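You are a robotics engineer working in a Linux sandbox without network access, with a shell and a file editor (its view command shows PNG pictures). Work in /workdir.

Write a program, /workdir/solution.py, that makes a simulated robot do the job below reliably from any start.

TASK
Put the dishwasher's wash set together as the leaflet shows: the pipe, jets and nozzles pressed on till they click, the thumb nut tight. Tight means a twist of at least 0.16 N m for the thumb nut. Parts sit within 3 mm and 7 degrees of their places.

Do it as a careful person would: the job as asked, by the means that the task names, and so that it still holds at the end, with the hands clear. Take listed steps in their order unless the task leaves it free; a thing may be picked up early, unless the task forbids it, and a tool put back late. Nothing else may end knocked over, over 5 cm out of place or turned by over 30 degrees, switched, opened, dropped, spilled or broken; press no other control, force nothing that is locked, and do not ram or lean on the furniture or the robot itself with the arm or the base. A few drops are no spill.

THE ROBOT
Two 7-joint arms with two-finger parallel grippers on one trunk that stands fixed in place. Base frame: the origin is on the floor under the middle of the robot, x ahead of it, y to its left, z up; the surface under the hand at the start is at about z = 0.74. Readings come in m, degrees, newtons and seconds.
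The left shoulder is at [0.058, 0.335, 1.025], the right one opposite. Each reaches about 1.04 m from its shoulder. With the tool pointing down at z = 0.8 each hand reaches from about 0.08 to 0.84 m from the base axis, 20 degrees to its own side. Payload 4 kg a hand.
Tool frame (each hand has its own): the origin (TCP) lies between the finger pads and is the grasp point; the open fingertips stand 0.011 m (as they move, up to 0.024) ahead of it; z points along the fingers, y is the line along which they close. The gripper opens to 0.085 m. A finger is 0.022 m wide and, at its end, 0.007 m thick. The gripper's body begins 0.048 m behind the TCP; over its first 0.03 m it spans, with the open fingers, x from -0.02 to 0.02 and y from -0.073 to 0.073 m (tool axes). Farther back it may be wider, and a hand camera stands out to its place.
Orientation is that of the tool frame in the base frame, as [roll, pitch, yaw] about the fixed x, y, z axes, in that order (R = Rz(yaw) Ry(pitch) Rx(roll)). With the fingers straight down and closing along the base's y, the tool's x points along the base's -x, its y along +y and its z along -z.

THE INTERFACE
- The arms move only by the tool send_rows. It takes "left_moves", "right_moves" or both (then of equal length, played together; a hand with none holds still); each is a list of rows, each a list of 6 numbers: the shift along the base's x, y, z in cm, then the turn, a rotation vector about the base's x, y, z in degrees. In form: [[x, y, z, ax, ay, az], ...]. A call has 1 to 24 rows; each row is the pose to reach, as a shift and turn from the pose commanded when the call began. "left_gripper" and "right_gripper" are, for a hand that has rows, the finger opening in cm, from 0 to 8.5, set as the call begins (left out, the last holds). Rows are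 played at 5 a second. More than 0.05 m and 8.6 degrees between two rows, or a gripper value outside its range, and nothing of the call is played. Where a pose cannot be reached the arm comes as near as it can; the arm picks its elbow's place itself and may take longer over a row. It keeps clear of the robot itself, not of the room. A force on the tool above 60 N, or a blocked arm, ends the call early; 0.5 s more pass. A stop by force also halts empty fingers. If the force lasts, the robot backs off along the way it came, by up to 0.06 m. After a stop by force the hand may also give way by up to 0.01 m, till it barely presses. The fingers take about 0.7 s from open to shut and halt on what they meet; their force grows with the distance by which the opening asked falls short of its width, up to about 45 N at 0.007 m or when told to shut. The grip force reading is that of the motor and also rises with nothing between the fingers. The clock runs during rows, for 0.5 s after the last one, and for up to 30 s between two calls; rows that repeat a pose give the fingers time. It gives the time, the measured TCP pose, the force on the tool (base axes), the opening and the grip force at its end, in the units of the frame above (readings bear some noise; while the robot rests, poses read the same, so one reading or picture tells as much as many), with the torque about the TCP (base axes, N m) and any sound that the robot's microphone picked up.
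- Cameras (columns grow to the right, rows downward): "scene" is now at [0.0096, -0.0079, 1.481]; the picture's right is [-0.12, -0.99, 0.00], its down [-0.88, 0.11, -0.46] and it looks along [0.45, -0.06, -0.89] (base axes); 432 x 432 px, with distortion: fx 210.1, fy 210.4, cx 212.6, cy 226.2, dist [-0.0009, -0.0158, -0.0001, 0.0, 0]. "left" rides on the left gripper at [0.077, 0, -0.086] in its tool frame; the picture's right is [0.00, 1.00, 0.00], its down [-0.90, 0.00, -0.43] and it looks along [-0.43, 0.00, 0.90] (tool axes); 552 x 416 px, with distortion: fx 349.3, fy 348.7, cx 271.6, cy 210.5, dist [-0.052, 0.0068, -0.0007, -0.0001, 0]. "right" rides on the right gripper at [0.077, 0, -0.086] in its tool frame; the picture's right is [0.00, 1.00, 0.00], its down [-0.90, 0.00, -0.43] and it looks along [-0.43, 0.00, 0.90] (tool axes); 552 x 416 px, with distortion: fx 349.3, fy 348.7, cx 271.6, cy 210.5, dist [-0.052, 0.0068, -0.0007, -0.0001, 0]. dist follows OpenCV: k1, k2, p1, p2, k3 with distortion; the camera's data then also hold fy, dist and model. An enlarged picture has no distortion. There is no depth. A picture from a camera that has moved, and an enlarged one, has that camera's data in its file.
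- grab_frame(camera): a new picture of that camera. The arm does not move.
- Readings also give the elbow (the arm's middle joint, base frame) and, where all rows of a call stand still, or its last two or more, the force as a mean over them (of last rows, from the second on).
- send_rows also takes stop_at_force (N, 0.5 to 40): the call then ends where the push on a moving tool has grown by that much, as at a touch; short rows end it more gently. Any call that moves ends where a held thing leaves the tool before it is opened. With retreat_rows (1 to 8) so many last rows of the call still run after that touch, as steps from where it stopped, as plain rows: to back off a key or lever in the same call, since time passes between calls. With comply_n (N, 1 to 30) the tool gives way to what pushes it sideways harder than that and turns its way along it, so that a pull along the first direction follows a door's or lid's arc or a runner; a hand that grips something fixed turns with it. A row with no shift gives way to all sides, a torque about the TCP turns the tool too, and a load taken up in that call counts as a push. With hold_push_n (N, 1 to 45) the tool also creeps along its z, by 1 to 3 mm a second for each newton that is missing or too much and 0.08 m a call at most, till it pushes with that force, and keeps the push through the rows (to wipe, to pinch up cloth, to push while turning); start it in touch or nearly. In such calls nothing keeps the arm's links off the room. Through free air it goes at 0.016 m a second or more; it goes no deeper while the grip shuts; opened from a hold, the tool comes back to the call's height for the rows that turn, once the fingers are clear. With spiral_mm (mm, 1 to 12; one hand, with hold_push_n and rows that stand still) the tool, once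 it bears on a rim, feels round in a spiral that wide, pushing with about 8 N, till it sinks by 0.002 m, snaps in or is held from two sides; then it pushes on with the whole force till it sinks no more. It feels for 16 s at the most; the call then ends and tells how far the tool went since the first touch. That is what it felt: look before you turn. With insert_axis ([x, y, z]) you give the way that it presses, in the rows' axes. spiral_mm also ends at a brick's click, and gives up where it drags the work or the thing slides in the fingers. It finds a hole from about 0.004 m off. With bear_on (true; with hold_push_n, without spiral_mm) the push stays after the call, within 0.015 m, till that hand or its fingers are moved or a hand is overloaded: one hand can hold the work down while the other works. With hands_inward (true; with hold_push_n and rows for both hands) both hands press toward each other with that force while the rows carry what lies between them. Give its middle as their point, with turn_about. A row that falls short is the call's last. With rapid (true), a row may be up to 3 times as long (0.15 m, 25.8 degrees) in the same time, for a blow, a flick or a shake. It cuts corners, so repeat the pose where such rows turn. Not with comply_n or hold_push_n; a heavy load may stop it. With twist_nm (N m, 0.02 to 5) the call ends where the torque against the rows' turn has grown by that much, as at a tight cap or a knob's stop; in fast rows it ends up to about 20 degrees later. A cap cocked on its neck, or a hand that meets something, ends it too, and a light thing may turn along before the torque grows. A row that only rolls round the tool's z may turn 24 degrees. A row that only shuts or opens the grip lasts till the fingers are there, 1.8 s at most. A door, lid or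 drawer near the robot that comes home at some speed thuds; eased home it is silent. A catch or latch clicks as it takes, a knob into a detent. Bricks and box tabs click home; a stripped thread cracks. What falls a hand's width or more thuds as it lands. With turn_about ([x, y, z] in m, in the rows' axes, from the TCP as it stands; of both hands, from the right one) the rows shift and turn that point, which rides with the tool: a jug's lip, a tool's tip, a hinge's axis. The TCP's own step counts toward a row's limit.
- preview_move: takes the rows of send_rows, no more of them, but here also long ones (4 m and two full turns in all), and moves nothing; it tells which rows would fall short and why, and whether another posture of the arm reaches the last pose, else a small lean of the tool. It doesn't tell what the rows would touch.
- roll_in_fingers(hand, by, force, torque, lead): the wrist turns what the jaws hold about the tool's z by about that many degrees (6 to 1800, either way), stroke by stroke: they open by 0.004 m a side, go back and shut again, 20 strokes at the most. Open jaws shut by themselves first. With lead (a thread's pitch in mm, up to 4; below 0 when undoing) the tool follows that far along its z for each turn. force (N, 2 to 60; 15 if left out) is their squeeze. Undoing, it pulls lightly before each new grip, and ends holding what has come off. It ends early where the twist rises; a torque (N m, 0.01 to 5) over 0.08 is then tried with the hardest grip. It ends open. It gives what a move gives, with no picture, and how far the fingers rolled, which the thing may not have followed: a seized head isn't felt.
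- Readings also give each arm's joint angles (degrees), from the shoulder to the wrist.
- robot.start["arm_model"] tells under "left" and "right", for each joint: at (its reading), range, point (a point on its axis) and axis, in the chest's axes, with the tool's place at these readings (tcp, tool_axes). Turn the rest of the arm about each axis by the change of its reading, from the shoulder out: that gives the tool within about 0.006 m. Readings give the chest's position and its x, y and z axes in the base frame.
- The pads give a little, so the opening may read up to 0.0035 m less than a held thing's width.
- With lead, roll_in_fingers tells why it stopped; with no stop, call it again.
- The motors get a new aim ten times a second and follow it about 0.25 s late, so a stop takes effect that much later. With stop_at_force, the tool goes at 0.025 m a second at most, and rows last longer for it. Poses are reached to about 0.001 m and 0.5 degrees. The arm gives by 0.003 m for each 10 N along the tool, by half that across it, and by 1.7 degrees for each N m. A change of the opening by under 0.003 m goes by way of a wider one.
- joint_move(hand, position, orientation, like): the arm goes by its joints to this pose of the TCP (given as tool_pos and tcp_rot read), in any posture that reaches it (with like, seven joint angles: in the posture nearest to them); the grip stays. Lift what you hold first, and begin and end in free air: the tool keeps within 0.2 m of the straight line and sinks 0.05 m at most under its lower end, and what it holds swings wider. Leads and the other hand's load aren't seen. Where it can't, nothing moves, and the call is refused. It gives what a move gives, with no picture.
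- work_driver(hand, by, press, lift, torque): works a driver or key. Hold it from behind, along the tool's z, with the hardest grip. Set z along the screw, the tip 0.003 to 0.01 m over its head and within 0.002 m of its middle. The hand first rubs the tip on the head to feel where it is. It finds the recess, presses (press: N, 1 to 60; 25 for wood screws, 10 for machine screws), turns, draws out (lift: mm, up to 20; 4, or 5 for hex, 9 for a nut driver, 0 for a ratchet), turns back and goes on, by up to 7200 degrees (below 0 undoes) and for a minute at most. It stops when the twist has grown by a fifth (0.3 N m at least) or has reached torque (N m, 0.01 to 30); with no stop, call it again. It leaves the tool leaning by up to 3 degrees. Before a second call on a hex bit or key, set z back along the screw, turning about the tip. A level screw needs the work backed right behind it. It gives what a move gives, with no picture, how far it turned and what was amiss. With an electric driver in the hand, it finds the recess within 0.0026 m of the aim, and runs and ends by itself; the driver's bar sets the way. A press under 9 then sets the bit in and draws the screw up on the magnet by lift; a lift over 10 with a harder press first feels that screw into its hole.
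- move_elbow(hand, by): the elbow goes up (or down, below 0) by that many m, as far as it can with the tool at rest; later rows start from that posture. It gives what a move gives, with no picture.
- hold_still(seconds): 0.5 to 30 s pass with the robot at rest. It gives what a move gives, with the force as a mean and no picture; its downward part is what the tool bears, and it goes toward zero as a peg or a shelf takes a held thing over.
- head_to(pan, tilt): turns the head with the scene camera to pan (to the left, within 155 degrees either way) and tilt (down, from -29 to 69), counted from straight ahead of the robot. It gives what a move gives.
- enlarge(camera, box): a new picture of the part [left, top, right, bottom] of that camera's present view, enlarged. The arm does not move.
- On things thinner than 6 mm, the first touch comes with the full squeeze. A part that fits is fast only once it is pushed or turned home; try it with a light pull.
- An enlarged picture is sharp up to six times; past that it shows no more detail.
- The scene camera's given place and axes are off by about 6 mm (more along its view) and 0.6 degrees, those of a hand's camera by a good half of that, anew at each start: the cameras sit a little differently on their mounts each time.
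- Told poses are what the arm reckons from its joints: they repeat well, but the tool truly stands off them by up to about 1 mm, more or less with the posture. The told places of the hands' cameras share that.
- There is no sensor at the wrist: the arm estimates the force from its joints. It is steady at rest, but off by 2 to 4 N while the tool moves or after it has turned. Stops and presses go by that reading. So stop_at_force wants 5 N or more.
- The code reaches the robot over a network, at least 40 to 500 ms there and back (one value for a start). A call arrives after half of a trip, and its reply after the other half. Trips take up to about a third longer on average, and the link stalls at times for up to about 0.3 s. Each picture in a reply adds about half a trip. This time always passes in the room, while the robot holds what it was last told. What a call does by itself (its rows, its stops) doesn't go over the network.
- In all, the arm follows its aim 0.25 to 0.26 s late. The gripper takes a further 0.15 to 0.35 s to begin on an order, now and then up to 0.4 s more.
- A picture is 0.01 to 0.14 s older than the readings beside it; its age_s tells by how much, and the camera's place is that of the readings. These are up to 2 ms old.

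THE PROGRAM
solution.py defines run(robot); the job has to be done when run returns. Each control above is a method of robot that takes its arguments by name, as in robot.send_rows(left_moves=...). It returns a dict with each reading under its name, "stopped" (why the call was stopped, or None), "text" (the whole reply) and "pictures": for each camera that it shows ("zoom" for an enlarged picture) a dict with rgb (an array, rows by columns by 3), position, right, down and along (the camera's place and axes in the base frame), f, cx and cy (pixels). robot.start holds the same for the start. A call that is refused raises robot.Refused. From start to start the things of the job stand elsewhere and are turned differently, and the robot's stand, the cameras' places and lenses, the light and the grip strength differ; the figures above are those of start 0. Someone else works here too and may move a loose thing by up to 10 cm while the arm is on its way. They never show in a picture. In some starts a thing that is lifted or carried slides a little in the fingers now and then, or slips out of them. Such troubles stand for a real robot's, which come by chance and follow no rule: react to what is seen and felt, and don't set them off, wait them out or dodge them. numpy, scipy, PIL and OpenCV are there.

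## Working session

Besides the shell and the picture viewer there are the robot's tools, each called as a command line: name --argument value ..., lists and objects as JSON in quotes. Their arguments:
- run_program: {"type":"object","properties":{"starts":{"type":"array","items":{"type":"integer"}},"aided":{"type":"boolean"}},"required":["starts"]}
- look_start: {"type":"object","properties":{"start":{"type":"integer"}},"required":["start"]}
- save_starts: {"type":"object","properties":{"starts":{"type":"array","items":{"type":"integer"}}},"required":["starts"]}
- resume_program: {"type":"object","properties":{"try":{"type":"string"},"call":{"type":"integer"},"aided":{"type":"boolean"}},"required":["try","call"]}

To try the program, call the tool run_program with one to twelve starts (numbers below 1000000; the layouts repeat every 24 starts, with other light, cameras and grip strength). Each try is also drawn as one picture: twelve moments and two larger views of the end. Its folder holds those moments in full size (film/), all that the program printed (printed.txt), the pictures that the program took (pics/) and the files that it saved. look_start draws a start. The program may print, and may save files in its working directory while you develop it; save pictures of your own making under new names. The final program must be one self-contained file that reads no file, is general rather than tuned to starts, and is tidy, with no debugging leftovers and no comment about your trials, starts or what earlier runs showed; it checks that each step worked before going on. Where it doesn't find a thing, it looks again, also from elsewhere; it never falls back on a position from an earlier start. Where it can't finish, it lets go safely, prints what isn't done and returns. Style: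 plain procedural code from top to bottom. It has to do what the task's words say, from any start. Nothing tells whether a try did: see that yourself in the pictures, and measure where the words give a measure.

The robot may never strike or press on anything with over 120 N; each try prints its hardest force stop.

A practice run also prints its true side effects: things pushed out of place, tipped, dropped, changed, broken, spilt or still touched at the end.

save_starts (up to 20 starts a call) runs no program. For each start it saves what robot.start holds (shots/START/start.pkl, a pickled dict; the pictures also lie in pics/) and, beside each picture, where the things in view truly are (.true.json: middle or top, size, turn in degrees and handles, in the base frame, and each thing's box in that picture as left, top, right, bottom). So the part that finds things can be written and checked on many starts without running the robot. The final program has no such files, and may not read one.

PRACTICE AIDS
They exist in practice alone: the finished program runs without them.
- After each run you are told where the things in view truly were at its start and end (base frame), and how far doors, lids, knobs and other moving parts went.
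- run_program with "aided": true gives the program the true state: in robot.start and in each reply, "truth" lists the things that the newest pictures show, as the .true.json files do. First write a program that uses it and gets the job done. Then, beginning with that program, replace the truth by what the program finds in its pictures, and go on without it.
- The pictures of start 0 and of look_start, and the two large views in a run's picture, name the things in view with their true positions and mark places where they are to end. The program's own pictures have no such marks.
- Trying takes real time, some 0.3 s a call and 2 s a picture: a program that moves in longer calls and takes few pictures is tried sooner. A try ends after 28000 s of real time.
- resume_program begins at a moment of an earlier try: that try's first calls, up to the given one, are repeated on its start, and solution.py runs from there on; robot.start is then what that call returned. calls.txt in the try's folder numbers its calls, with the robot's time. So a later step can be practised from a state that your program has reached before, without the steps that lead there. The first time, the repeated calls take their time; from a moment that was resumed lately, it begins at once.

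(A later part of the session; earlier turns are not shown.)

```bash
cd /workdir && cat src/4_motion.py src/6_planning.py
```

```text
# ---------------------------------------------------------------- reach, clearance and moves

def arm_shape(hand, poses):
    """The likely elbow and wrist for these poses, and the forearm's direction in the tool's axes."""
    up, tilt, side = np.array([0, 0, 1.0]), np.radians(poses[..., 4:]), toward(poses[..., 3])
    axes = [side * np.cos(tilt) + up * np.sin(tilt), toward(poses[..., 3] - 90), side * np.sin(tilt) - up * np.cos(tilt)]
    wrist = poses[..., :3] - WRIST_TO_TCP * axes[2]
    reach = np.linalg.norm(wrist - SHOULDER[hand], axis=-1, keepdims=True)
    line = (wrist - SHOULDER[hand]) / reach
    left = unit(np.cross(up, line))
    along = np.minimum((UPPER_ARM ** 2 - FOREARM ** 2 + reach ** 2) / (2 * reach), UPPER_ARM)
    swivel = 0.94 * np.cross(line, left) + 0.34 * SIDE[hand] * left
    elbow = SHOULDER[hand] + along * line + np.sqrt(UPPER_ARM ** 2 - along ** 2) * swivel
    return elbow, wrist, np.array([(unit(wrist - elbow) * axis).sum(-1) for axis in axes])


def strain(hand, poses):
    """0 for an easy pose, 1 where the arm nears one of its limits."""
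    elbow, wrist, forearm = arm_shape(hand, poses)
    line = wrist - SHOULDER[hand]
    reach, roll, bend = np.linalg.norm(line, axis=-1), heading(forearm), np.degrees(np.arccos(forearm[2]))
    twist = np.abs(wrap(roll - poses[..., 3] + heading(line.T)))
    lean = ((elbow - SHOULDER[hand]) * toward(heading(line.T))).sum(-1)
    ranges = [(reach, 0.66, 0.726), (reach, 0.33, 0.262), (np.abs(roll), 120, 158), (bend, 100, 114),
              (bend, 32, 16), (twist, 50, 90), (lean, 0.09, 0.02), (-SIDE[hand] * heading(line.T), 55, 80)]
    return np.maximum(0, np.max([(value - easy) / (limit - easy) for value, easy, limit in ranges], axis=0))


def obstacles(*without):
    things = [thing for thing in world["things"] if not any(thing is other for other in without)]
    points = np.vstack([np.zeros((0, 3))] + solids_of(things))
    return points[np.unique(np.round(points / 0.004) @ [1, 1e3, 1e6], return_index=True)[1]]


def box_distance(points, place, boxes):
    local = (points - place[:3, 3]) @ place[:3, :3]
    near = local[((local > boxes[:, 0].min(0) - AMPLE_ROOM) & (local < boxes[:, 1].max(0) + AMPLE_ROOM)).all(1)].T[:, None]
    low, high = boxes.transpose(1, 2, 0)[..., None]
    return np.maximum(low - near, near - high).max(0).min(initial=AMPLE_ROOM)


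def clearance(hand, poses, gap, points, load=None):
    """For each pose, the room between the hand, its forearm and its load and everything else."""
    boxes, rooms = hand_boxes(gap), []
    to_table, (depth, width) = np.linalg.inv(world["table"][0]), world["table"][1]
    for pose, elbow, wrist in zip(poses, *arm_shape(hand, np.array(poses))[:2]):
        tool = tool_frame(pose)
        x, y, z = moved(to_table @ tool, corners(boxes[2:]).reshape(-1, 3)).T
        slope = np.degrees(np.arcsin(unit(elbow - wrist)[2]))
        forearm = np.array([[(0, -0.05, -0.05), (FOREARM, 0.05, 0.05)]])
        room = [box_distance(points, tool, boxes), box_distance(points, frame(wrist, heading(elbow - wrist), slope), forearm),
                z.min() + 0.004, depth + WALL_GAP - x.max(), width + WALL_GAP - np.abs(y).max()]
        if load:
            room.append(box_distance(points, tool @ load["hold"], bounds_of(load["kind"])))
        rooms.append(min(room))
    return np.array(rooms)


def turn_between(a, b):
    return Rotation.from_matrix(b[:3, :3] @ a[:3, :3].T).as_rotvec(degrees=True)


def aim_of(hand):
    return pose_of(world["aim"][hand])


def send(hand, poses, gap=None, **options):
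    """Play these poses as rows, and keep track of the pose that the arm has been told to hold."""
    start = world["aim"][hand]
    options[hand + "_moves"] = [np.append(100 * (pose[:3] - start[:3, 3]), turn_between(start, tool_frame(pose))).tolist()
                                for pose in poses]
    if gap is not None:
        options[hand + "_gripper"] = float(100 * gap)
    reply = command("send_rows", **options)
    world["aim"][hand] = tool_frame(poses[-1])
    if "hold_push_n" in options or reply["stopped"] and "twist_nm" in options:
        world["aim"][hand] = tool_now(hand)
    elif reply["stopped"]:
        path = np.array([pose_of(start), *poses])
        path[:, 3] = np.unwrap(path[:, 3], period=360)
        path = np.linspace(path[:-1], path[1:], 100).reshape(-1, 5)
        miss = np.linalg.norm(wrap(path - pose_of(tool_now(hand))) * [1, 1, 1, MM, MM], axis=1)
        world["aim"][hand] = tool_frame(path[miss.argmin()])
    return reply


def trim_aim(hand):
    """At rest in free air the tool stands where it was told to, give or take a little noise."""
    aim, tool = world["aim"][hand], tool_now(hand)
    shift, turn = tool[:3, 3] - aim[:3, 3], turn_between(aim, tool)
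    aim[:3, 3] += shift * (1 if np.linalg.norm(shift) > 1.2 * MM else 0.25)
    aim[:3, :3] = nudge(turn=turn * (1 if np.linalg.norm(turn) > 0.9 else 0.25))[:3, :3] @ aim[:3, :3]


def straight(start, goal, step=0.025):
    """The rows of a straight move."""
    change = wrap(goal - start)
    rows = 1 + int(max(np.linalg.norm(change[:3]) / step, np.linalg.norm(change[3:]) / 7))
    return [start + change * (i + 1) / rows for i in range(rows)]


def glide(hand, goal, **options):
    return send(hand, straight(aim_of(hand), goal), **options)


def swing_hand(hand, by, step=7.6, sink=0.0, **options):
    """Turn the hand about the spindle."""
    shares = np.linspace(0, 1, 2 + min(23, int(abs(by) / step)))[1:]
    return send(hand, [pose_of(about_spindle(hand, by * share, -sink * share) @ world["aim"][hand]) for share in shares], **options)


def set_gap(hand, gap):
    return send(hand, [aim_of(hand)], gap)


def to_polar(hand, pose, roll=None):
    """A pose as the wrist's bearing and distance from the shoulder, height, relative yaw and tilt."""
    _, wrist, forearm = arm_shape(hand, pose)
    line = wrist - SHOULDER[hand]
    roll = heading(forearm) if roll is None else roll
    return np.array([heading(line), np.hypot(*line[:2]), pose[2], roll + wrap(pose[3] - heading(line) - roll), pose[4]])


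def from_polar(hand, polar, reach=0.7255):
    """The poses for these polar values, drawn in where the arm would fall short."""
    bearing, distance, height, yaw, tilt = np.transpose(polar)
    rise = height + WRIST_TO_TCP * np.cos(np.radians(tilt)) - SHOULDER[hand][2]
    distance = np.minimum(distance, np.sqrt(reach ** 2 - rise ** 2))
    lean = WRIST_TO_TCP * np.sin(np.radians(tilt))
    x, y, _ = (SHOULDER[hand] + distance[:, None] * toward(bearing) + lean[:, None] * toward(bearing + yaw)).T
    return np.column_stack([x, y, height, bearing + yaw, tilt])


def route(hand, knots):
    """Poses through these polar knots, three to a row."""
    polar = np.vstack([np.linspace(a, b, 40) for a, b in zip(knots, knots[1:])])
    change = np.diff(from_polar(hand, polar), axis=0)
    rows = np.maximum(np.linalg.norm(change[:, :3], axis=1) / 0.044, np.linalg.norm(change[:, 3:], axis=1) / 7.8)
    rows = np.append(0, np.cumsum(rows + 1e-9))
    stops = np.linspace(0, rows[-1], 3 * int(np.ceil(rows[-1])) + 1)
    return from_polar(hand, np.column_stack([np.interp(stops, rows, values) for values in polar.T]))


def find_route(hand, goal, gap, load):
    """The shortest of a family of routes that keeps clear of everything known."""
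    start, roll = aim_of(hand), wrist_roll(hand)
    first, last = to_polar(hand, start, roll), to_polar(hand, goal)
    routes = [route(hand, [first, last])]
    for back in (0, 0.08):
        ends = [to_polar(hand, pose - [*(back * tool_frame(pose)[:3, 2]), 0, 0], near)
                for pose, near in [(start, roll), (goal, last[3])]]
        lowest = max(ends[0][2], ends[1][2])
        for height in np.arange(lowest, max(lowest + 0.01, TABLE_Z + 0.38), 0.035):
            for distance in (0.8, 0.58, 0.45):
                tops = [np.array([end[0], min(end[1], distance), height, *end[3:]]) for end in ends]
                routes.append(route(hand, [first, ends[0], *tops, ends[1], last]))
    other = other_hand(hand)
    points = np.vstack([obstacles(), *arm_surface(other, reading(other, "elbow"), tool_now(other))])
    best = np.inf, None
    for poses in sorted(routes, key=len):
        cost = len(poses) / 3 + 60 * max(0, strain(hand, poses).max() - max(1.0, strain(hand, start)))
        if cost < best[0]:
            room = clearance(hand, poses, gap, points, load)
            wanted = [0.8 * room[i] + 0.1 * np.linalg.norm(poses[:, :3] - poses[i, :3], axis=1) for i in (0, -1)]
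            cost += 3000 * max(0, np.max(np.minimum(np.minimum(*wanted), 0.9 * AMPLE_ROOM) - room))
            if cost < best[0]:
                best = cost, poses
                dbg_room = room.min()  #dbg
    dbg("route", hand, len(best[1]) // 3, "cost", best[0], "room", dbg_room * 1000, "strain", strain(hand, best[1]).max(), "to", goal)  #dbg
    return best[1]


def other_hand(hand):
    return "right" if hand == "left" else "left"


def travel(hand, goal, gap=None, load=None):
    """Go to a pose through free air; tells whether the hand got there."""
    poses = find_route(hand, goal, max(gap or 0, reading(hand, "finger_gap")), load)
    rows = [poses[1], *poses[3:-1:3], poses[-2], goal, goal]
    for part in np.array_split(rows, 1 + (len(rows) - 1) // 22):
        stopped = send(hand, part, gap)["stopped"]
        if stopped:
            break
    trim_aim(hand)
    return not stopped and np.linalg.norm(tool_now(hand)[:3, 3] - goal[:3]) < 0.004


def park(hand):
    """Swing the arm aside, to where it hides least of the table from the head camera."""
    eye = frame((0, 0, 1.48), heading(world["table"][0][:, 3]), 40) * [1, -1, -1, 1]
    view = dict(frame=eye, f=100, centre=np.array([150, 150]))
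    spots = project(view, table_spots(0.05, 0.05))
    ahead = heading(world["table"][0][:3, 3] - SHOULDER[hand])
    yaw = np.clip(wrist_roll(hand), -100, 100)
    swings = np.arange(30, 121, 10)
    poses = from_polar(hand, [(ahead + SIDE[hand] * swing, 0.37, TABLE_Z + 0.29, yaw, 0) for swing in swings])
    costs = swings / 1000 + 100 * (AMPLE_ROOM - clearance(hand, poses, WIDE_OPEN, obstacles()))
    for i, pose in enumerate(poses):
        arm = arm_surface(hand, arm_shape(hand, pose)[0], tool_frame(pose))
        costs[i] += 1 - sample(blank_out(np.ones((300, 300), np.float32), view, arm), spots).mean()
    travel(hand, poses[costs.argmin()], WIDE_OPEN)
    world["parked"].add(hand)


def bring_in(hand):
    """Give this hand the table to itself."""
    if other_hand(hand) not in world["parked"]:
        park(other_hand(hand))
    world["parked"].discard(hand)


def park_both():
    for hand in SIDE:
        if hand not in world["parked"]:
            park(hand)


# ---------------------------------------------------------------- planning grips
# A grip is (cost, width, tool frame in the part's frame).

def tilted_grips(ways, tilts):
    """Grips from above; a way is (cost, width, distance from the axis, height of the fingertips, yaw)."""
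    result = []
    for cost, width, x, height, yaw in ways:
        for tilt in tilts:
            sine, cosine = np.sin(np.radians(abs(tilt))), np.cos(np.radians(tilt))
            aside = 6 * np.clip(tilt / 30, -1, 1)
            contact = tool_frame([x * MM, 0, (height + (11 - abs(aside)) * sine + 4 * cosine) * MM, yaw, tilt])
            tool = contact @ frame((aside * MM, 0, 4 * MM - fingertip(width * MM)))
            result.append((cost + abs(tilt) / 22, width * MM, tool))
    return result


def carrying_grips(kind, tilts=TILTS):
    width, height = PARTS[kind]["grip"]
    ways = [(0, width, 0, height, 0)]
    if kind == "basket":
        ways += [(2, 55, 0, 31, yaw) for yaw in range(0, 180, 20)]
    if kind in ARMS:
        ways += [(0.8, width, 0, height, side * PARTS[kind]["slant"]) for side in (-1, 1)]
        ways += [(cost + 0.7, width, 0, height + 6, yaw) for cost, *_, yaw in ways]
    return tilted_grips(ways, tilts)


def dragging_grips(kind):
    """Grips on a spray arm's bar; lifted by one of these, the arm would swing down."""
    length, near, far, top = PARTS[kind]["bar"]
    ways = [(0, 2.2 * np.interp(abs(x), [26, length], [near, far]), x, top - 10, 0) for x in (-135, -95, -35, 35, 95, 135)]
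    return tilted_grips(ways, TILTS)


def turning_grips(kind, lean, new_lean):
    """Grips by which a fallen part can be brought to a new lean: across its widest piece, or by its ends."""
    points, width = np.vstack(body_of(kind)), 2 * radius_of(kind)
    waist = points[np.hypot(*points.T[:2]) > 0.49 * width, 2]
    shifts = (0, -0.016, 0.016) if np.ptp(waist) > 0.04 else (0,)
    contacts = []
    for tilt in range(TILT_RANGE[0], TILT_RANGE[1] + 1, 6):
        for side in (-1, 1):
            if TILT_RANGE[0] <= round(tilt + side * (lean - new_lean)) <= TILT_RANGE[1]:
                contacts += [(abs(tilt) / 40 + 30 * abs(shift), width, tool_frame([0, 0, waist.mean() + shift, 0, tilt + side * lean]))
                             for shift in shifts]
            if round(lean) == new_lean == 90:
                ends = np.linalg.inv(resting_place(kind, 90)) @ tool_frame([0, 0, width / 2, 90 * side, tilt])
                contacts.append((abs(tilt) / 40 + 1, points[:, 2].max(), ends))
    return [(cost, width, contact @ frame((0, 0, 5 * MM - fingertip(width)))) for cost, width, contact in contacts]


def seat_of(hand, kind, index):
    if kind in CARRIER:
        near, far = PARTS[CARRIER[kind]]["studs"]
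        stud = frame(((-near, near, -far, far)[index] * MM, 0, 0))
        return on_plate(hand, SPINDLE, PARTS[kind]["seat"], world["swing"][CARRIER[kind]]) @ stud
    xy = HOLES[index] if kind == "basket" else SOCKET if kind == "pipe" else SPINDLE
    return on_plate(hand, xy, PARTS[kind]["seat"], world["swing"].get(kind, 0))


def note_seated():
    """Put the seated parts where the plate and the swing of the arms have them now."""
    world["things"] = [thing for thing in world["things"] if not thing["seated"] or thing["kind"] not in PARTS]
    for kind, index in world["done"]:
        remember(kind, seat_of(None, kind, index), True)
    world["needed"] = {kind: sum(step[0] == kind for step in STEPS if step not in world["done"]) for kind in PARTS}


def loose_site(kind, place, points, aslant=False):
    """A site is where a part is taken or put: its place, the height of the ground and the obstacles
    above that, how far the hand withdraws from there (straight up, or aslant along its fingers),
    and the heights from which the part may be let go."""
    floor = lowest_of(kind, place)
    return dict(place=place, floor=floor, points=points[points[:, 2] > floor + 0.002], rise=HOVER, aslant=aslant,
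                drops=[0.0], options={})


def seat_site(kind, index):
    carrier = of_kind(CARRIER[kind], True)[0] if kind in CARRIER else None
    entry, slides = PARTS[kind]["entry"], not PARTS[kind].get("clicks") and kind != "nut"
    return dict(place=seat_of(None, kind, index), floor=0, points=obstacles(carrier), rise=(entry + 25) * MM,
                aslant=False, drops=np.arange(0, 0.36 * entry if slides else 1, 4) * MM, options={})


def withdrawn(pose, site, way):
    return pose - [*(way * tool_frame(pose)[:3, 2]), 0, 0] if site["aslant"] else raised(pose, way)


def lift_needed(poses, width, floor):
    """How much higher the hand has to be than these poses, to stay off the ground."""
    x, _, z = corners(hand_boxes(width)).reshape(-1, 3).T
    tilts = np.radians(poses[..., 4:])
    return np.maximum(0, floor + 0.0012 - poses[..., 2] - (x * np.sin(tilts) - z * np.cos(tilts)).min(-1))


def within_reach(hand, kind, site, width, grip):
    """The poses for this grip at this site that the arm can take, as (cost, pose)."""
    spins = range(0, 360, 15 if spins_freely(kind, site["place"]) else 180)
    poses = np.array([pose_of(site["place"] @ frame(yaw=spin) @ grip) for spin in spins])
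    lifts = lift_needed(poses, width, site["floor"])
    poses[:, 2] += lifts
    efforts = np.maximum(strain(hand, poses), strain(hand, np.array([withdrawn(pose, site, site["rise"]) for pose in poses])))
    return [(cost + 60 * lift, pose) for cost, pose, lift in zip(efforts, poses, lifts)
            if cost < 1 and lift < 0.009 and TILT_RANGE[0] <= round(pose[4]) <= TILT_RANGE[1]]


def with_room(hand, kind, site, width, grip):
    """Those of the poses within reach where the hand has room, as (cost, pose, drop)."""
    key, gap = (hand, grip.tobytes()), width + FINGER_PLAY
    if key not in site["options"]:
        site["options"][key] = []
        for cost, pose in within_reach(hand, kind, site, width, grip):
            drop = next((z for z in site["drops"] if clearance(hand, [raised(pose, z)], gap, site["points"]) > 0.003), None)
            if drop is not None:
                room = clearance(hand, [withdrawn(pose, site, way) for way in np.linspace(drop, site["rise"], 4)], gap, site["points"])
                cost += 1.5 * max(0, 1 - room.min() / 0.012) + 1 - room.mean() / AMPLE_ROOM
                if room.min() > 0.003:
                    site["options"][key].append((cost, pose, drop))
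    return site["options"][key]


def plan_move(kind, source, target, grips):
    """The easiest way for one hand to take a part from one site to the other, or None."""
    best = dict(cost=np.inf)
    for grip_cost, width, grip in sorted(grips, key=lambda grip: grip[0]):
        for hand in SIDE:
            base = grip_cost + 0.2 * (hand in world["parked"])
            if base >= best["cost"]:
                continue
            picks = with_room(hand, kind, source, width, grip)
            puts = with_room(hand, kind, target, width, grip) if picks else []
            rolls = [[to_polar(hand, option[1])[3] for option in options] for options in (picks, puts)]
            for (pick_cost, pick, _), pick_roll in zip(picks, rolls[0]):
                for (put_cost, put, drop), put_roll in zip(puts, rolls[1]):
                    cost = base + pick_cost + put_cost + (abs(pick_roll - wrist_roll(hand)) + abs(put_roll - pick_roll)) / 600
                    if cost < best["cost"]:
                        best = dict(cost=cost, hand=hand, width=width, pick=pick, put=put, drop=drop)
    return dict(best, kind=kind, source=source, target=target, purpose="seat") if "hand" in best else None


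def cheapest(plans):
    return min(filter(None, plans), key=lambda plan: plan["cost"], default=None)


def free_places(kind, lean, points, near, far):
    """Free places on the table that suit the hand nearer to each of two points, the best first."""
    spots = table_spots(0.04, 0.12 if lean else 0.06)
    spots[:, 2] = table_height()
    cost = 0.3 * np.linalg.norm(spots - near, axis=1)
    for point in (near, far):
        shoulder = min(SHOULDER.values(), key=lambda shoulder: np.linalg.norm(shoulder - point))
        cost += 10 * (np.linalg.norm((spots - shoulder)[:, :2], axis=1) - 0.5) ** 2
    rest = resting_place(kind, lean)
    shape = moved(rest, np.vstack(SOLIDS[kind]))
    column = np.array([(shape.min(0) - [0.015, 0.015, 0], shape.max(0) + [0.015, 0.015, 0.3])])
    for spot in spots[np.argsort(cost)]:
        for yaw in (0,) if spins_freely(kind, rest) else range(0, 360 if lean else 180, 30):
            place = frame(spot, yaw)
            if over_table(moved(place, corners(column)), 0.005).all() and box_distance(points, place, column) == AMPLE_ROOM:
                yield place @ rest


def plan_relay(kind, source, seat, points, lean=0):
    """A move to a place on the table from where the part can be seated or, if it is to lean there, stood up."""
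    fallen, here = has_fallen(kind, source["place"]), source["place"][:3, 3]
    grips = turning_grips(kind, lean_of(source["place"]), lean) if fallen else carrying_grips(kind, TILTS + STEEP_TILTS)
    grips, plans = [grip for grip in grips if any(with_room(hand, kind, source, *grip[1:]) for hand in SIDE)], []
    for _, place in zip(range(150 if grips else 0), free_places(kind, lean, points, here, here if fallen else seat["place"][:3, 3])):
        stop = loose_site(kind, place, points)
        first = plan_move(kind, source, stop, grips)
        if first and lean:
            next_lean = nearest_rest(kind, 90) if lean > 90 else 0
            onward = loose_site(kind, at_rest(kind, place, next_lean), points)
            second = plan_move(kind, stop, onward, turning_grips(kind, lean, next_lean))
        else:
            second = first and plan_move(kind, stop, stop if fallen else seat, carrying_grips(kind))
        if second:
            plans.append(dict(first, cost=first["cost"] + second["cost"], purpose="relay"))
            if len(plans) == 6:
                break
    return cheapest(plans)


def plan_drag(kind, source, points):
    """A short way along the table, for a spray arm that lies too close to something to be lifted."""
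    for way in (0.025, 0.05, 0.08):
        plans = []
        for direction in heading(source["place"][:, 0]) + np.arange(0, 360, 45):
            places = [frame(share * way * toward(direction)) @ source["place"] for share in np.linspace(0, 1, 6)]
            rooms = [box_distance(points, place, bounds_of(kind)) for place in places]
            stop = loose_site(kind, places[-1], points)
            borne = (over_plate if source["floor"] > table_height() + 0.02 else over_table)(places[-1][:3, 3], 0.01)
            onward = borne and min(rooms) >= min(rooms[0], 0.006) and plan_move(kind, stop, stop, carrying_grips(kind))
            plan = onward and plan_move(kind, source, stop, dragging_grips(kind))
            plans.append(plan and dict(plan, cost=plan["cost"] + onward["cost"], purpose="drag"))
        if any(plans):
            return cheapest(plans)
    return None


def plan_detour(thing, seat):
    """A move that brings a fallen or awkwardly placed part closer to where it can be seated from."""
    kind, place, points = thing["kind"], thing["place"], obstacles(thing)
    leans = {0, nearest_rest(kind, 90), nearest_rest(kind, max(90, lean_of(place)))} if has_fallen(kind, place) else {0}
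    choices = [(place, lean) for lean in sorted(leans)]
    if lean_of(place) > 1 and kind not in ("basket", "pipe", *ARMS):
        choices.append((at_rest(kind, place, 0), 0))  # Small parts can be picked out from any side.
    for taken_for, lean in choices:
        for aslant in (False, True):
            plan = plan_relay(kind, loose_site(kind, taken_for, points, aslant), seat, points, lean)
            if plan:
                return plan
    return plan_drag(kind, loose_site(kind, place, points), points) if kind in ARMS else None


def plan_step(kind, index):
    """Choose a loose part for this seat and plan its next move; returns None if there is none."""
    seat = seat_site(kind, index)
    things = sorted(of_kind(kind, False), key=lambda thing: np.linalg.norm((thing["place"] - seat["place"])[:2, 3]))
    for thing in things:
        source = loose_site(kind, thing["place"], obstacles(thing))
        plan = not has_fallen(kind, thing["place"]) and plan_move(kind, source, seat, carrying_grips(kind))
        if plan:
            return dict(plan, thing=thing)
    for thing in things:
        plan = plan_detour(thing, seat)
        if plan:
            return dict(plan, thing=thing)
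    return None


def plan_swing(kind, by):
    """A grip on an outer jet or nozzle, or on its bare stud, by which their arm can be turned this far."""
    plans = []
    for index in (2, 3):
        place, grips = seat_of(None, kind, index), carrying_grips(kind)
        if (kind, index) not in world["done"]:
            grips = tilted_grips([(0, 2 * PARTS[CARRIER[kind]]["stud"][0], 0, 2, 0)], TILTS)
        points = obstacles(*of_kind(kind, True), *of_kind(CARRIER[kind], True))
        plan = plan_move(kind, *[loose_site(kind, place, points)] * 2, grips)
        if plan:
            way = [pose_of(about_spindle(None, turn) @ tool_frame(plan["pick"])) for turn in np.linspace(0, by, 6)]
            way = np.array(way + [raised(way[-1], 0.04)])
            if strain(plan["hand"], way).max() < 1 and clearance(plan["hand"], way, plan["width"] + FINGER_PLAY, points).min() > 0.003:
                plans.append(plan)
    return cheapest(plans)


def plan_strokes():
    """The hand, the first pose and the sweep of the longest strokes that turn the nut, or None."""
    points, plans = obstacles(*of_kind("nut", True)), []
    for hand in SIDE:
        for cost, width, grip in carrying_grips("nut"):
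            poses = np.array([pose_of(seat_of(hand, "nut", 0) @ frame(yaw=-yaw) @ grip) for yaw in range(0, 360, 5)])
            effort = np.maximum(strain(hand, poses), strain(hand, raised(poses, 0.04)))
            effort += clearance(hand, poses, width + FINGER_PLAY, points) < 0.003
            for sweep in (45, 90, 135, 180):
                worst = np.max([np.roll(effort, -i) for i in range(sweep // 5 + 3)], axis=0)
                if worst.min() < 0.9:
                    plans.append(dict(cost=cost + 2 * worst.min() + 300 / sweep + (hand in world["parked"]),
                                      hand=hand, first=poses[worst.argmin()], sweep=sweep))
    return cheapest(plans)
```

```bash
cd /workdir && cat src/7_handling.py
```

```text
# ---------------------------------------------------------------- measuring parts closely

def fit_part(view, kind, guesses, freedom, solids=()):
    """Like fit_place, for a part whose outline depends on where it is. The light decides which
    edge of a steel hub's bevel shows."""
    place, fits = guesses[len(guesses) // 2], []
    for bevel in (0, 0, 0.4, 0.75) if kind in ARMS else (0, 0):
        outline = in_sight(view, part_outline(view, kind, place, bevel), place, solids)
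        place, quality = fit_place(view, outline, guesses, freedom)
        fits.append((place, quality))
    return max(fits[1:], key=lambda fit: fit[1])


def seated_above(height):
    """What stands higher than this on the plate, and so may hide things."""
    return [points[points[:, 2] > height] for points in solids_of([thing for thing in world["things"] if thing["seated"]])]


def solids_held(hand, load):
    return solids_of([dict(kind=load["kind"], place=tool_now(hand) @ load["hold"])])


def fit_with_handle(view, kind, guesses, freedom, solids):
    """Like fit_part, for when a standing basket's handle may point any way."""
    place, quality = fit_part(view, kind, guesses, freedom, solids)
    if kind == "basket" and not has_fallen(kind, place):
        return fit_part(view, kind, [turn_to_handle(view, place)], freedom, solids)
    return place, quality


def measure_loose(hand, kind, place):
    """The exact place of the loose part that is thought to be here, or None if it doesn't show so."""
    view = take_close_up(hand, middle_of(kind, place), radius_of(kind) + (0.04 if kind in ARMS else 0.025))
    freedom = [0.002, 0.002, 0, 0, 0, 0 if spins_freely(kind, place) else 3]
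    if has_fallen(kind, place):
        freedom = np.append(0.002 * np.hypot(*place[:2, :3]), 3 * np.abs(place[2, :3]) * [1, 1, 0])
    seen, quality = fit_with_handle(view, kind, spread_out(place, 0.012, 0.001), freedom, seated_above(middle_of(kind, place)[2] + 0.01))
    dbg("measured", kind, seen, quality)  #dbg
    return seen if quality > 0.7 else None


def measure_held(hand, load):
    """Note how the part sits in the fingers, where it may have slid; tells whether it shows there."""
    tool, kind = tool_now(hand), load["kind"]
    place = tool @ load["hold"]
    view = take_close_up(hand, middle_of(kind, place), radius_of(kind) + 0.02)
    fits = []
    for slide in range(0, 25, 6):
        guesses = [frame((0, 0, (z - slide) * MM)) @ place @ frame((x * MM, 0, 0)) for z in range(-3, 4) for x in range(-2, 3)]
        fits.append(fit_part(view, kind, guesses, [0.001, 0.0005, 0.001, 0, 2, 0]))
    seen, quality = max(fits, key=lambda fit: fit[1])
    dbg("held", kind, (np.linalg.inv(place) @ seen)[:3, 3] * 1000, turn_between(frame(), np.linalg.inv(place) @ seen)[1], quality)  #dbg
    if quality > 0.55:
        load["hold"] = np.linalg.inv(tool) @ seen
    return quality > 0.55


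def note_swing(hand, kind, direction):
    """Note that a spray arm points this way, as this hand's camera sees it."""
    world["swing"][kind] += wrap(heading(direction) - heading(on_plate(hand)[:, 0]) - world["swing"][kind], 180)
    note_seated()


def measure_stud(hand, load, index):
    """The seat of the jet or nozzle that the hand holds above it, or None if its stud doesn't show."""
    kind = load["kind"]
    seat = seat_of(hand, kind, index)
    view = take_close_up(hand, seat[:3, 3], 0.025)
    outline = in_sight(view, stud_outline(view, kind, seat), seat, solids_held(hand, load))
    guesses = [seat @ frame((x * MM, y * MM, 0)) for x in np.arange(-1.5, 1.6, 0.5) for y in np.arange(-14, 14.1, 0.4)]
    place, quality = fit_place(view, outline, guesses, [0.001, 0.001, 0, 0, 0, 0])
    dbg("stud", len(outline), np.linalg.inv(seat) @ place, quality)  #dbg
    if quality < 0.7 or len(outline) < 60:
        return None
    note_swing(hand, CARRIER[kind], (place - on_plate(hand, SPINDLE))[:, 3])
    return place


def measure_plate(hand, load):
    """Where this hand finds the plate in the arm's present posture, or None if it isn't there."""
    view, plate = take_picture(hand), on_plate(hand)
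    solids = seated_above(plate[2, 3] + 0.001) + solids_held(hand, load)
    outline = in_sight(view, plate_outline(), plate, solids)
    place, quality = fit_place(view, outline, [plate], [0.0005, 0.0005, 0.0003, 0, 0, 0.15])
    dbg("plate", len(outline), np.linalg.inv(plate) @ place, quality)  #dbg
    return plate if len(outline) < 20 else place if quality > 0.55 else None


def measure_swing(view, arm):
    """Note how far a spray arm has turned on the spindle; tells whether the view shows that."""
    hand, outline = view["camera"], [bar_outline(arm)[::2]]
    place = seat_of(hand, arm, 0)
    for kind, index in world["done"]:
        if CARRIER.get(kind) == arm:
            seat = seat_of(hand, kind, index)
            outline.append(moved(np.linalg.inv(place) @ seat, part_outline(view, kind, seat)[::2]))
    seen, _ = fit_place(view, np.vstack(outline), [place @ frame(yaw=yaw) for yaw in np.arange(-90, 90, 0.3)], [0, 0, 0, 0, 0, 1])
    outline = in_sight(view, np.vstack(outline), seen, seated_above(place[2, 3] + 0.04))
    seen, quality = fit_place(view, outline, [seen], [0.0005, 0.0005, 0.0005, 0, 0, 1])
    dbg("swing", arm, len(outline), np.linalg.inv(place) @ seen, quality)  #dbg
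    if quality > 0.6:
        note_swing(hand, arm, seen[:, 0])
    return quality > 0.6


def look_at_arms(hand, arms, load=None):
    """Measure the swing of these spray arms from above; tells whether that worked."""
    bring_in(hand)
    points = np.vstack([moved(seat_of(hand, arm, 0), bar_outline(arm)[:, 0]) for arm in arms])
    for yaws in (wrist_roll(hand) / 2 + np.array([-30, 0, 30]), (-120, -60, 60, 120)):
        score, pose = viewpoint(hand, points, 0.28, yaws)
        if score > 0 and travel(hand, pose, None if load else WIDE_OPEN, load):
            view = take_picture(hand)
            if all([measure_swing(view, arm) for arm in arms]):
                return True
    return False


def measure_seated(hand, kind, index):
    """The place of a part in the frame of its seat, or None if it doesn't show there."""
    seat, entry = seat_of(hand, kind, index), PARTS[kind]["entry"]
    view = take_close_up(hand, middle_of(kind, seat), radius_of(kind) + 0.025 + entry * MM / 3)
    swings = np.arange(-12, 12.1, 0.4) if kind in ARMS or kind in CARRIER else [0]
    heights = np.arange(-10 if kind == "nut" else -2, entry + 3)
    guesses = [about_spindle(hand, swing, z * MM) @ seat
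               for z in np.roll(heights, len(heights) // 2 + heights[0]) for swing in swings]
    freedom = [0.0004, 0.001 if kind in CARRIER else 0.0004, 0.002, 0, 0, 0 if spins_freely(kind, seat) else 3]
    hiding = [] if kind == "nut" else seated_above(moved(seat, bounds_of(kind)[:, 1])[:, 2].max() + 0.002)
    place, quality = fit_with_handle(view, kind, guesses, freedom, hiding)
    dbg("seated", kind, (np.linalg.inv(seat) @ place), quality)  #dbg
    if quality < 0.68:
        return None
    if kind in ARMS or kind in CARRIER:
        note_swing(hand, CARRIER.get(kind, kind), place[:, 0] if kind in ARMS else (place - on_plate(hand, SPINDLE))[:, 3])
    return np.linalg.inv(seat_of(hand, kind, index)) @ place


def sits_well(hand, kind, index, offset):
    """Whether a part that shows at this offset from its seat can stay so; otherwise it counts as loose."""
    if offset is None:
        return False
    if offset[2, 3] < 0.004 and abs(wrap(heading(offset[:, 0]), 180)) < 3.5 and not PARTS[kind].get("clicks"):
        return True
    remember(kind, seat_of(hand, kind, index) @ offset, inspected=True)
    return False


# ---------------------------------------------------------------- searching for a missing part

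def look_at(points, distance, side=0):
    """Bring a hand camera to where it sees these points; returns its view, or None."""
    solids = seated_above(points[:, 2].max() + 0.01)
    ways = {hand: viewpoint(hand, points, distance, range(-120, 121, 30), solids=solids, side=side) for hand in SIDE}
    hand = max(ways, key=lambda hand: ways[hand][0] - 0.12 * (hand in world["parked"]) + 0.1 * (hand in world["plate_for"]))
    if ways[hand][0] < 0:
        return None
    bring_in(hand)
    return take_picture(hand) if travel(hand, ways[hand][1], WIDE_OPEN) else None


def inspect(view, kind, middle):
    """Look from two sides at what this view shows here. Tells whether it is the part, and notes how it lies."""
    ray = [back_project(view, project(view, middle), table_height() + z) for z in np.arange(0.005, 0.22, 0.001)]
    views, close_ups = [with_clues(view, kind)], []
    for side in (1, -1):
        view = look_at(middle + radius_of(kind) * toward(np.arange(0, 360, 30)), 0.25, side)
        if view:
            views.append(with_clues(view, kind))
            middle = middle_of(kind, guess_pose(views, kind, [middle] * 60 + ray))
            close_ups.append(with_clues(take_close_up(view["camera"], middle, 0.13 if kind in ARMS else 0.05), kind))
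    place, quality = fit_pose(close_ups, kind, middle) if close_ups else (None, 0)
    dbg("INSPECTED", kind, place, quality)  #dbg
    if quality > 0.62:
        remember(kind, place, inspected=True)
    return quality > 0.62


def search_views(near):
    """Views of the ground around this point, then of the whole table, then of what is still unseen."""
    spots = ground_spots(0.02)
    spots = spots[~over_plate(spots, 0.015) | (spots[:, 2] > table_height() + 0.02)]
    spots = spots[np.argsort(np.linalg.norm((spots - near)[:, :2], axis=1))]
    for side in (0, 1, -1):
        yield look_at(spots[:80], 0.3, side)
    park_both()
    yield scan_table()
    for _ in range(30):
        if len(spots):
            level, ways = np.abs(spots[:, 2] - spots[0, 2]) < 0.01, np.linalg.norm(spots - spots[0], axis=1)
            view, seen = look_at(spots[level & (ways < 0.14)], 0.33), ways < 0.03
            if view:
                seen |= sample(open_sight(view, seated_above(spots[0, 2] + 0.01), 0.005), project(view, spots)) > 0.5
            spots = spots[~(level & seen)]
            yield view


def search(kind, index, near):
    """Look for a missing part, beginning near this point; tells whether it has fallen into its seat."""
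    known, ruled_out = len(of_kind(kind, False)), []
    at_seat = np.linalg.norm((seat_of(None, kind, index)[:3, 3] - near)[:2]) < 0.04
    dbg("SEARCH", kind, near)  #dbg
    for count, view in enumerate(search_views(near)):
        if view is None:
            continue
        if at_seat and count < 3 and sits_well(view["camera"], kind, index, measure_seated(view["camera"], kind, index)):
            return True
        if len(of_kind(kind, False)) <= known:
            note_parts(view)
        while len(of_kind(kind, False)) <= known and len(ruled_out) < 3 + count:
            score, middle = spot_stray(with_clues(view, kind), kind, ruled_out)
            dbg("stray", view["camera"], score, middle)  #dbg
            if score < 0.35:
                break
            ruled_out.append(middle)
            inspect(view, kind, middle)
        if len(of_kind(kind, False)) > known:
            break
    return False


# ---------------------------------------------------------------- handling parts

def holds(hand, width):
    return abs(reading(hand, "finger_gap") - width + 0.001) < 0.0035


def height_above(hand, pose):
    return reading(hand, "tool_pos")[2] - pose[2]


def grip_at(hand, pose, width, above=None):
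    """Bring the open hand from above to this pose and shut it; tells whether it holds that width."""
    above = raised(pose, 0.75 * height_above(hand, pose)) if above is None else above
    way = straight(aim_of(hand), above) + straight(above, pose)
    if not send(hand, way, width + FINGER_PLAY, stop_at_force=12)["stopped"]:
        set_gap(hand, 0)
    dbg("gripped", (tool_now(hand)[:3, 3] - pose[:3]) * 1000, reading(hand, "finger_gap") * 1000, reading(hand, "wrist_force"))  #dbg
    return holds(hand, width)


def let_go(hand, width, rise):
    set_gap(hand, width + FINGER_PLAY)
    glide(hand, raised(aim_of(hand), rise))


def aim_grip(plan):
    """Look closely at the part below the hand; returns its place and the pose that grips it, or None."""
    hand, kind, thing = plan["hand"], plan["kind"], plan["thing"]
    expected, view = thing["place"], take_picture(hand)
    if not thing["inspected"]:
        note_parts(view)
        thing = nearest_loose(kind, expected, 0.02)
        if thing is None:
            return None
    place = measure_loose(hand, kind, thing["place"])
    if place is None and not thing["inspected"]:
        forget(thing)
        inspect(view, kind, middle_of(kind, thing["place"]))
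        return None
    place = expected if place is None else place
    turn = 0 if spins_freely(kind, expected) else wrap(heading(place[:, 1]) - heading(expected[:, 1]), 180)
    change = frame(middle_of(kind, place) * [1, 1, 0], turn) @ frame(middle_of(kind, expected) * [-1, -1, 0])
    pose = pose_of(change @ tool_frame(plan["pick"]))
    room = clearance(hand, [pose], plan["width"] + FINGER_PLAY, loose_site(kind, expected, obstacles(thing))["points"])
    thing["place"] = change @ expected
    if abs(turn) > 8 or strain(hand, pose) > 1.05 or room < 0.002:
        return None
    forget(thing)
    return change @ plan["source"]["place"], pose


def take_hold(plan):
    """Go to the part and grip it; returns the load, or None."""
    hand, kind, width, source = plan["hand"], plan["kind"], plan["width"], plan["source"]
    bring_in(hand)
    found = travel(hand, withdrawn(plan["pick"], source, HOVER), min(WIDE_OPEN, width + 0.04)) and aim_grip(plan)
    if not found:
        return None
    place, pose = found
    if not grip_at(hand, pose, width, withdrawn(pose, source, 0.75 * HOVER)):
        set_gap(hand, min(WIDE_OPEN, max(width + FINGER_PLAY, reading(hand, "finger_gap") + FINGER_PLAY / 2)))
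        glide(hand, withdrawn(pose, source, HOVER))
        return None
    if spins_freely(kind, place):
        place = frame(place[:3, 3], pose[3], lean_of(place))
    load = dict(kind=kind, width=width, hold=np.linalg.inv(tool_now(hand)) @ place)
    load["hold"][1, 3] = 0
    return load


def pose_for(load, place, near):
    """The hand's pose, close to the planned one, that brings its load to this place."""
    grip = np.linalg.inv(load["hold"])
    spin = wrap(near[3] - pose_of(place @ grip)[3])
    spin = spin if spins_freely(load["kind"], place) else 180 * round(spin / 180)
    pose = pose_of(place @ frame(yaw=spin) @ grip)
    pose[:3] += (place - tool_frame(pose) @ load["hold"])[:3, 3]
    return pose


def carry(hand, load, pose):
    """Take the load to a pose through free air; tells whether it got there."""
    return holds(hand, load["width"]) and travel(hand, pose, load=load) and holds(hand, load["width"])


def set_down(hand, load, site, near):
    """Put the load down at this site; tells whether it got there."""
    pose = pose_for(load, site["place"], near)
    pose = raised(pose, lift_needed(pose, load["width"], site["floor"]))
    if not carry(hand, load, withdrawn(pose, site, HOVER)):
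        return False
    glide(hand, raised(pose, -0.0005), stop_at_force=8)
    arrived = holds(hand, load["width"])
    set_gap(hand, load["width"] + FINGER_PLAY)
    glide(hand, withdrawn(pose, site, HOVER))
    if arrived:
        remember(load["kind"], site["place"])
    return arrived


def drag(plan, load):
    hand = plan["hand"]
    glide(hand, aim_of(hand) + [*(plan["target"]["place"] - plan["source"]["place"])[:3, 3], 0, 0], stop_at_force=12)
    remember(load["kind"], squared_up(load["kind"], tool_now(hand) @ load["hold"]))
    let_go(hand, load["width"], HOVER)


def push_home(hand, kind, goal, drop, attempt):
    """Lower the held part into its seat, feeling round if it lands on a rim; tells whether it went in."""
    clicks, entry = PARTS[kind].get("clicks"), PARTS[kind]["entry"] * MM

    def went_in(reply):
        dbg("pushed", (reading(hand, "tool_pos") - goal[:3]) * 1000, "drop", drop * 1000, reply.get("heard"))  #dbg
        if clicks:
            return any(sound in str(reply.get("heard")) for sound in ("snap", "click"))
        return height_above(hand, goal) < drop + max(0.003, entry / 4)

    above, bottom = raised(goal, entry + 0.008), raised(goal, -0.02 if clicks else drop - 0.001)
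    way = [*straight(aim_of(hand), above), above, *straight(above, bottom)]
    if went_in(send(hand, way, stop_at_force=13 + attempt if clicks else 9)):
        return True
    if kind in CARRIER or reading(hand, "finger_gap") < 0.003:
        return False
    return went_in(send(hand, [aim_of(hand)] * 2, hold_push_n=14 if clicks else 9, spiral_mm=3, insert_axis=[0, 0, -1]))


def put_on(plan, load, index):
    """Carry the part to its seat and push it home; the hand keeps hold of it."""
    hand, kind, rise, looked = plan["hand"], load["kind"], plan["target"]["rise"], False
    for attempt, aside in enumerate([0, 0, 0, 0.8, -0.8, 1.5, -1.5] * 2 if kind in CARRIER else [0, 1, -1]):
        hover = raised(pose_for(load, seat_of(hand, kind, index), plan["put"]), rise)
        if kind in CARRIER:
            hover[:3] -= toward(hover[3]) * (0.002 + rise * np.tan(np.radians(max(0, hover[4]))))
        if not (carry(hand, load, hover) and measure_held(hand, load)):
            return False
        if kind in CARRIER:
            seat = measure_stud(hand, load, index)
            if seat is None and not looked:
                looked = look_at_arms(hand, [CARRIER[kind]], load)
                continue
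            seat, looked = seat_of(hand, kind, index) if seat is None else seat, False
        else:
            plate = measure_plate(hand, load)
            if plate is None:
                world["plate_for"].clear()
                return False
            seat = plate @ np.linalg.inv(on_plate(hand)) @ seat_of(hand, kind, index)
        if push_home(hand, kind, pose_for(load, frame(aside * MM * toward(hover[3])) @ seat, hover), plan["drop"], attempt % 7):
            return True
        glide(hand, raised(aim_of(hand), hover[2] - aim_of(hand)[2]))
    return False


def leave_seated(plan, load, index):
    """Let go of the part and tell whether it sits in its seat; one that hangs on its way down is pushed on."""
    hand, kind = plan["hand"], load["kind"]
    home = pose_for(load, seat_of(hand, kind, index), aim_of(hand))
    if kind in CARRIER:
        glide(hand, raised(aim_of(hand), home[2] - aim_of(hand)[2]))
    for pushes_left in (2, 1, 0):
        let_go(hand, load["width"], max(0.05, plan["target"]["rise"]) - height_above(hand, home))
        offset = measure_seated(hand, kind, index)
        if PARTS[kind].get("clicks"):
            return True
        if offset is None or offset[2, 3] < 0.004 or not pushes_left:
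            break
        if grip_at(hand, raised(home, max(offset[2, 3], plan["drop"])), load["width"]):
            send(hand, [aim_of(hand)] * 2, hold_push_n=9, spiral_mm=2, insert_axis=[0, 0, -1])
    return sits_well(hand, kind, index, offset)


def turn_arms(goals):
    """Turn the spray arms to these angles on the plate; returns how far the worst is then off."""
    for attempt in range(10):
        hand = min(world["plate_for"], key=lambda hand: np.linalg.norm(SHOULDER[hand] - world["plate"][:3, 3]) + 0.1 * (hand in world["parked"]))
        seen = look_at_arms(hand, list(goals)[::-1])
        turns = {kind: wrap(goals[arm] - world["swing"][arm], 180) for kind, arm in CARRIER.items() if arm in goals}
        dbg("STRAIGHTEN", *turns.values())  #dbg
        steps = [(kind, np.clip(turns[kind], -most, most)) for most in (60, 30, 12) for kind in turns
                 if seen and abs(turns[kind]) > 0.7 + 0.1 * attempt]
        plan, by = next(((plan, by) for kind, by in steps for plan in [plan_swing(kind, by)] if plan), (None, 0))
        if plan is None:
            break
        hand, width = plan["hand"], plan["width"]
        bring_in(hand)
        if travel(hand, raised(plan["pick"], 0.04), width + FINGER_PLAY):
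            if grip_at(hand, plan["pick"], width):
                swing_hand(hand, by, 2, stop_at_force=12)
            let_go(hand, width, 0.04)
    return max(map(abs, turns.values()))


def stroke_left(hand, first, sweep):
    return sweep / 2 + wrap(aim_of(hand)[3] - first[3] + sweep / 2)


def turn_nut(hand, first, sweep):
    """One stroke with the nut in the fingers. Tells whether the nut stood firm: it stopped the hand
    with the full twist three times running, or its corners forced the fingers apart."""
    narrowest, stops = reading(hand, "finger_gap"), 0
    while stops or stroke_left(hand, first, sweep) > 3:
        by, step = (8, 1.2) if stops else (stroke_left(hand, first, sweep), 7.6)
        stopped = swing_hand(hand, -by, step, by * (NUT_PITCH / 360 + 0.0007 / sweep), twist_nm=NUT_TWIST)["stopped"]
        stops = stops + 1 if stopped else 0
        narrowest = min(narrowest, reading(hand, "finger_gap"))
        if stopped and "torque" not in stopped:
            break
        if stops == 3 or reading(hand, "finger_gap") > narrowest + 0.0007:
            return True
    return False


def tighten_nut():
    """Screw the nut down stroke by stroke; tells whether it is all the way down and tight."""
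    plan = plan_strokes()
    dbg("strokes", *(plan or {}).values())  #dbg
    if plan is None:
        return False
    hand, first, sweep = plan["hand"], plan["first"], plan["sweep"]
    width, lead = PARTS["nut"]["grip"][0] * MM, sweep / 360 * NUT_PITCH
    bring_in(hand)
    if not travel(hand, raised(first, 0.04), width + FINGER_PLAY):
        return False
    height, tight = 0.0, False
    for _ in range(int(2 * NUT_TRAVEL / lead)):
        if not grip_at(hand, raised(first, height), width):
            break
        tight = turn_nut(hand, first, sweep)
        set_gap(hand, width + FINGER_PLAY)
        offset = measure_seated(hand, "nut", 0)
        height = max(height - lead if offset is None else offset[2, 3], -NUT_TRAVEL)
        if tight:
            break
        swing_hand(hand, sweep - stroke_left(hand, first, sweep))
        trim_aim(hand)
    dbg("NUT", tight, height * 1000)  #dbg
    let_go(hand, width, 0.04)
    return tight and height < 0.0025 - NUT_TRAVEL
```

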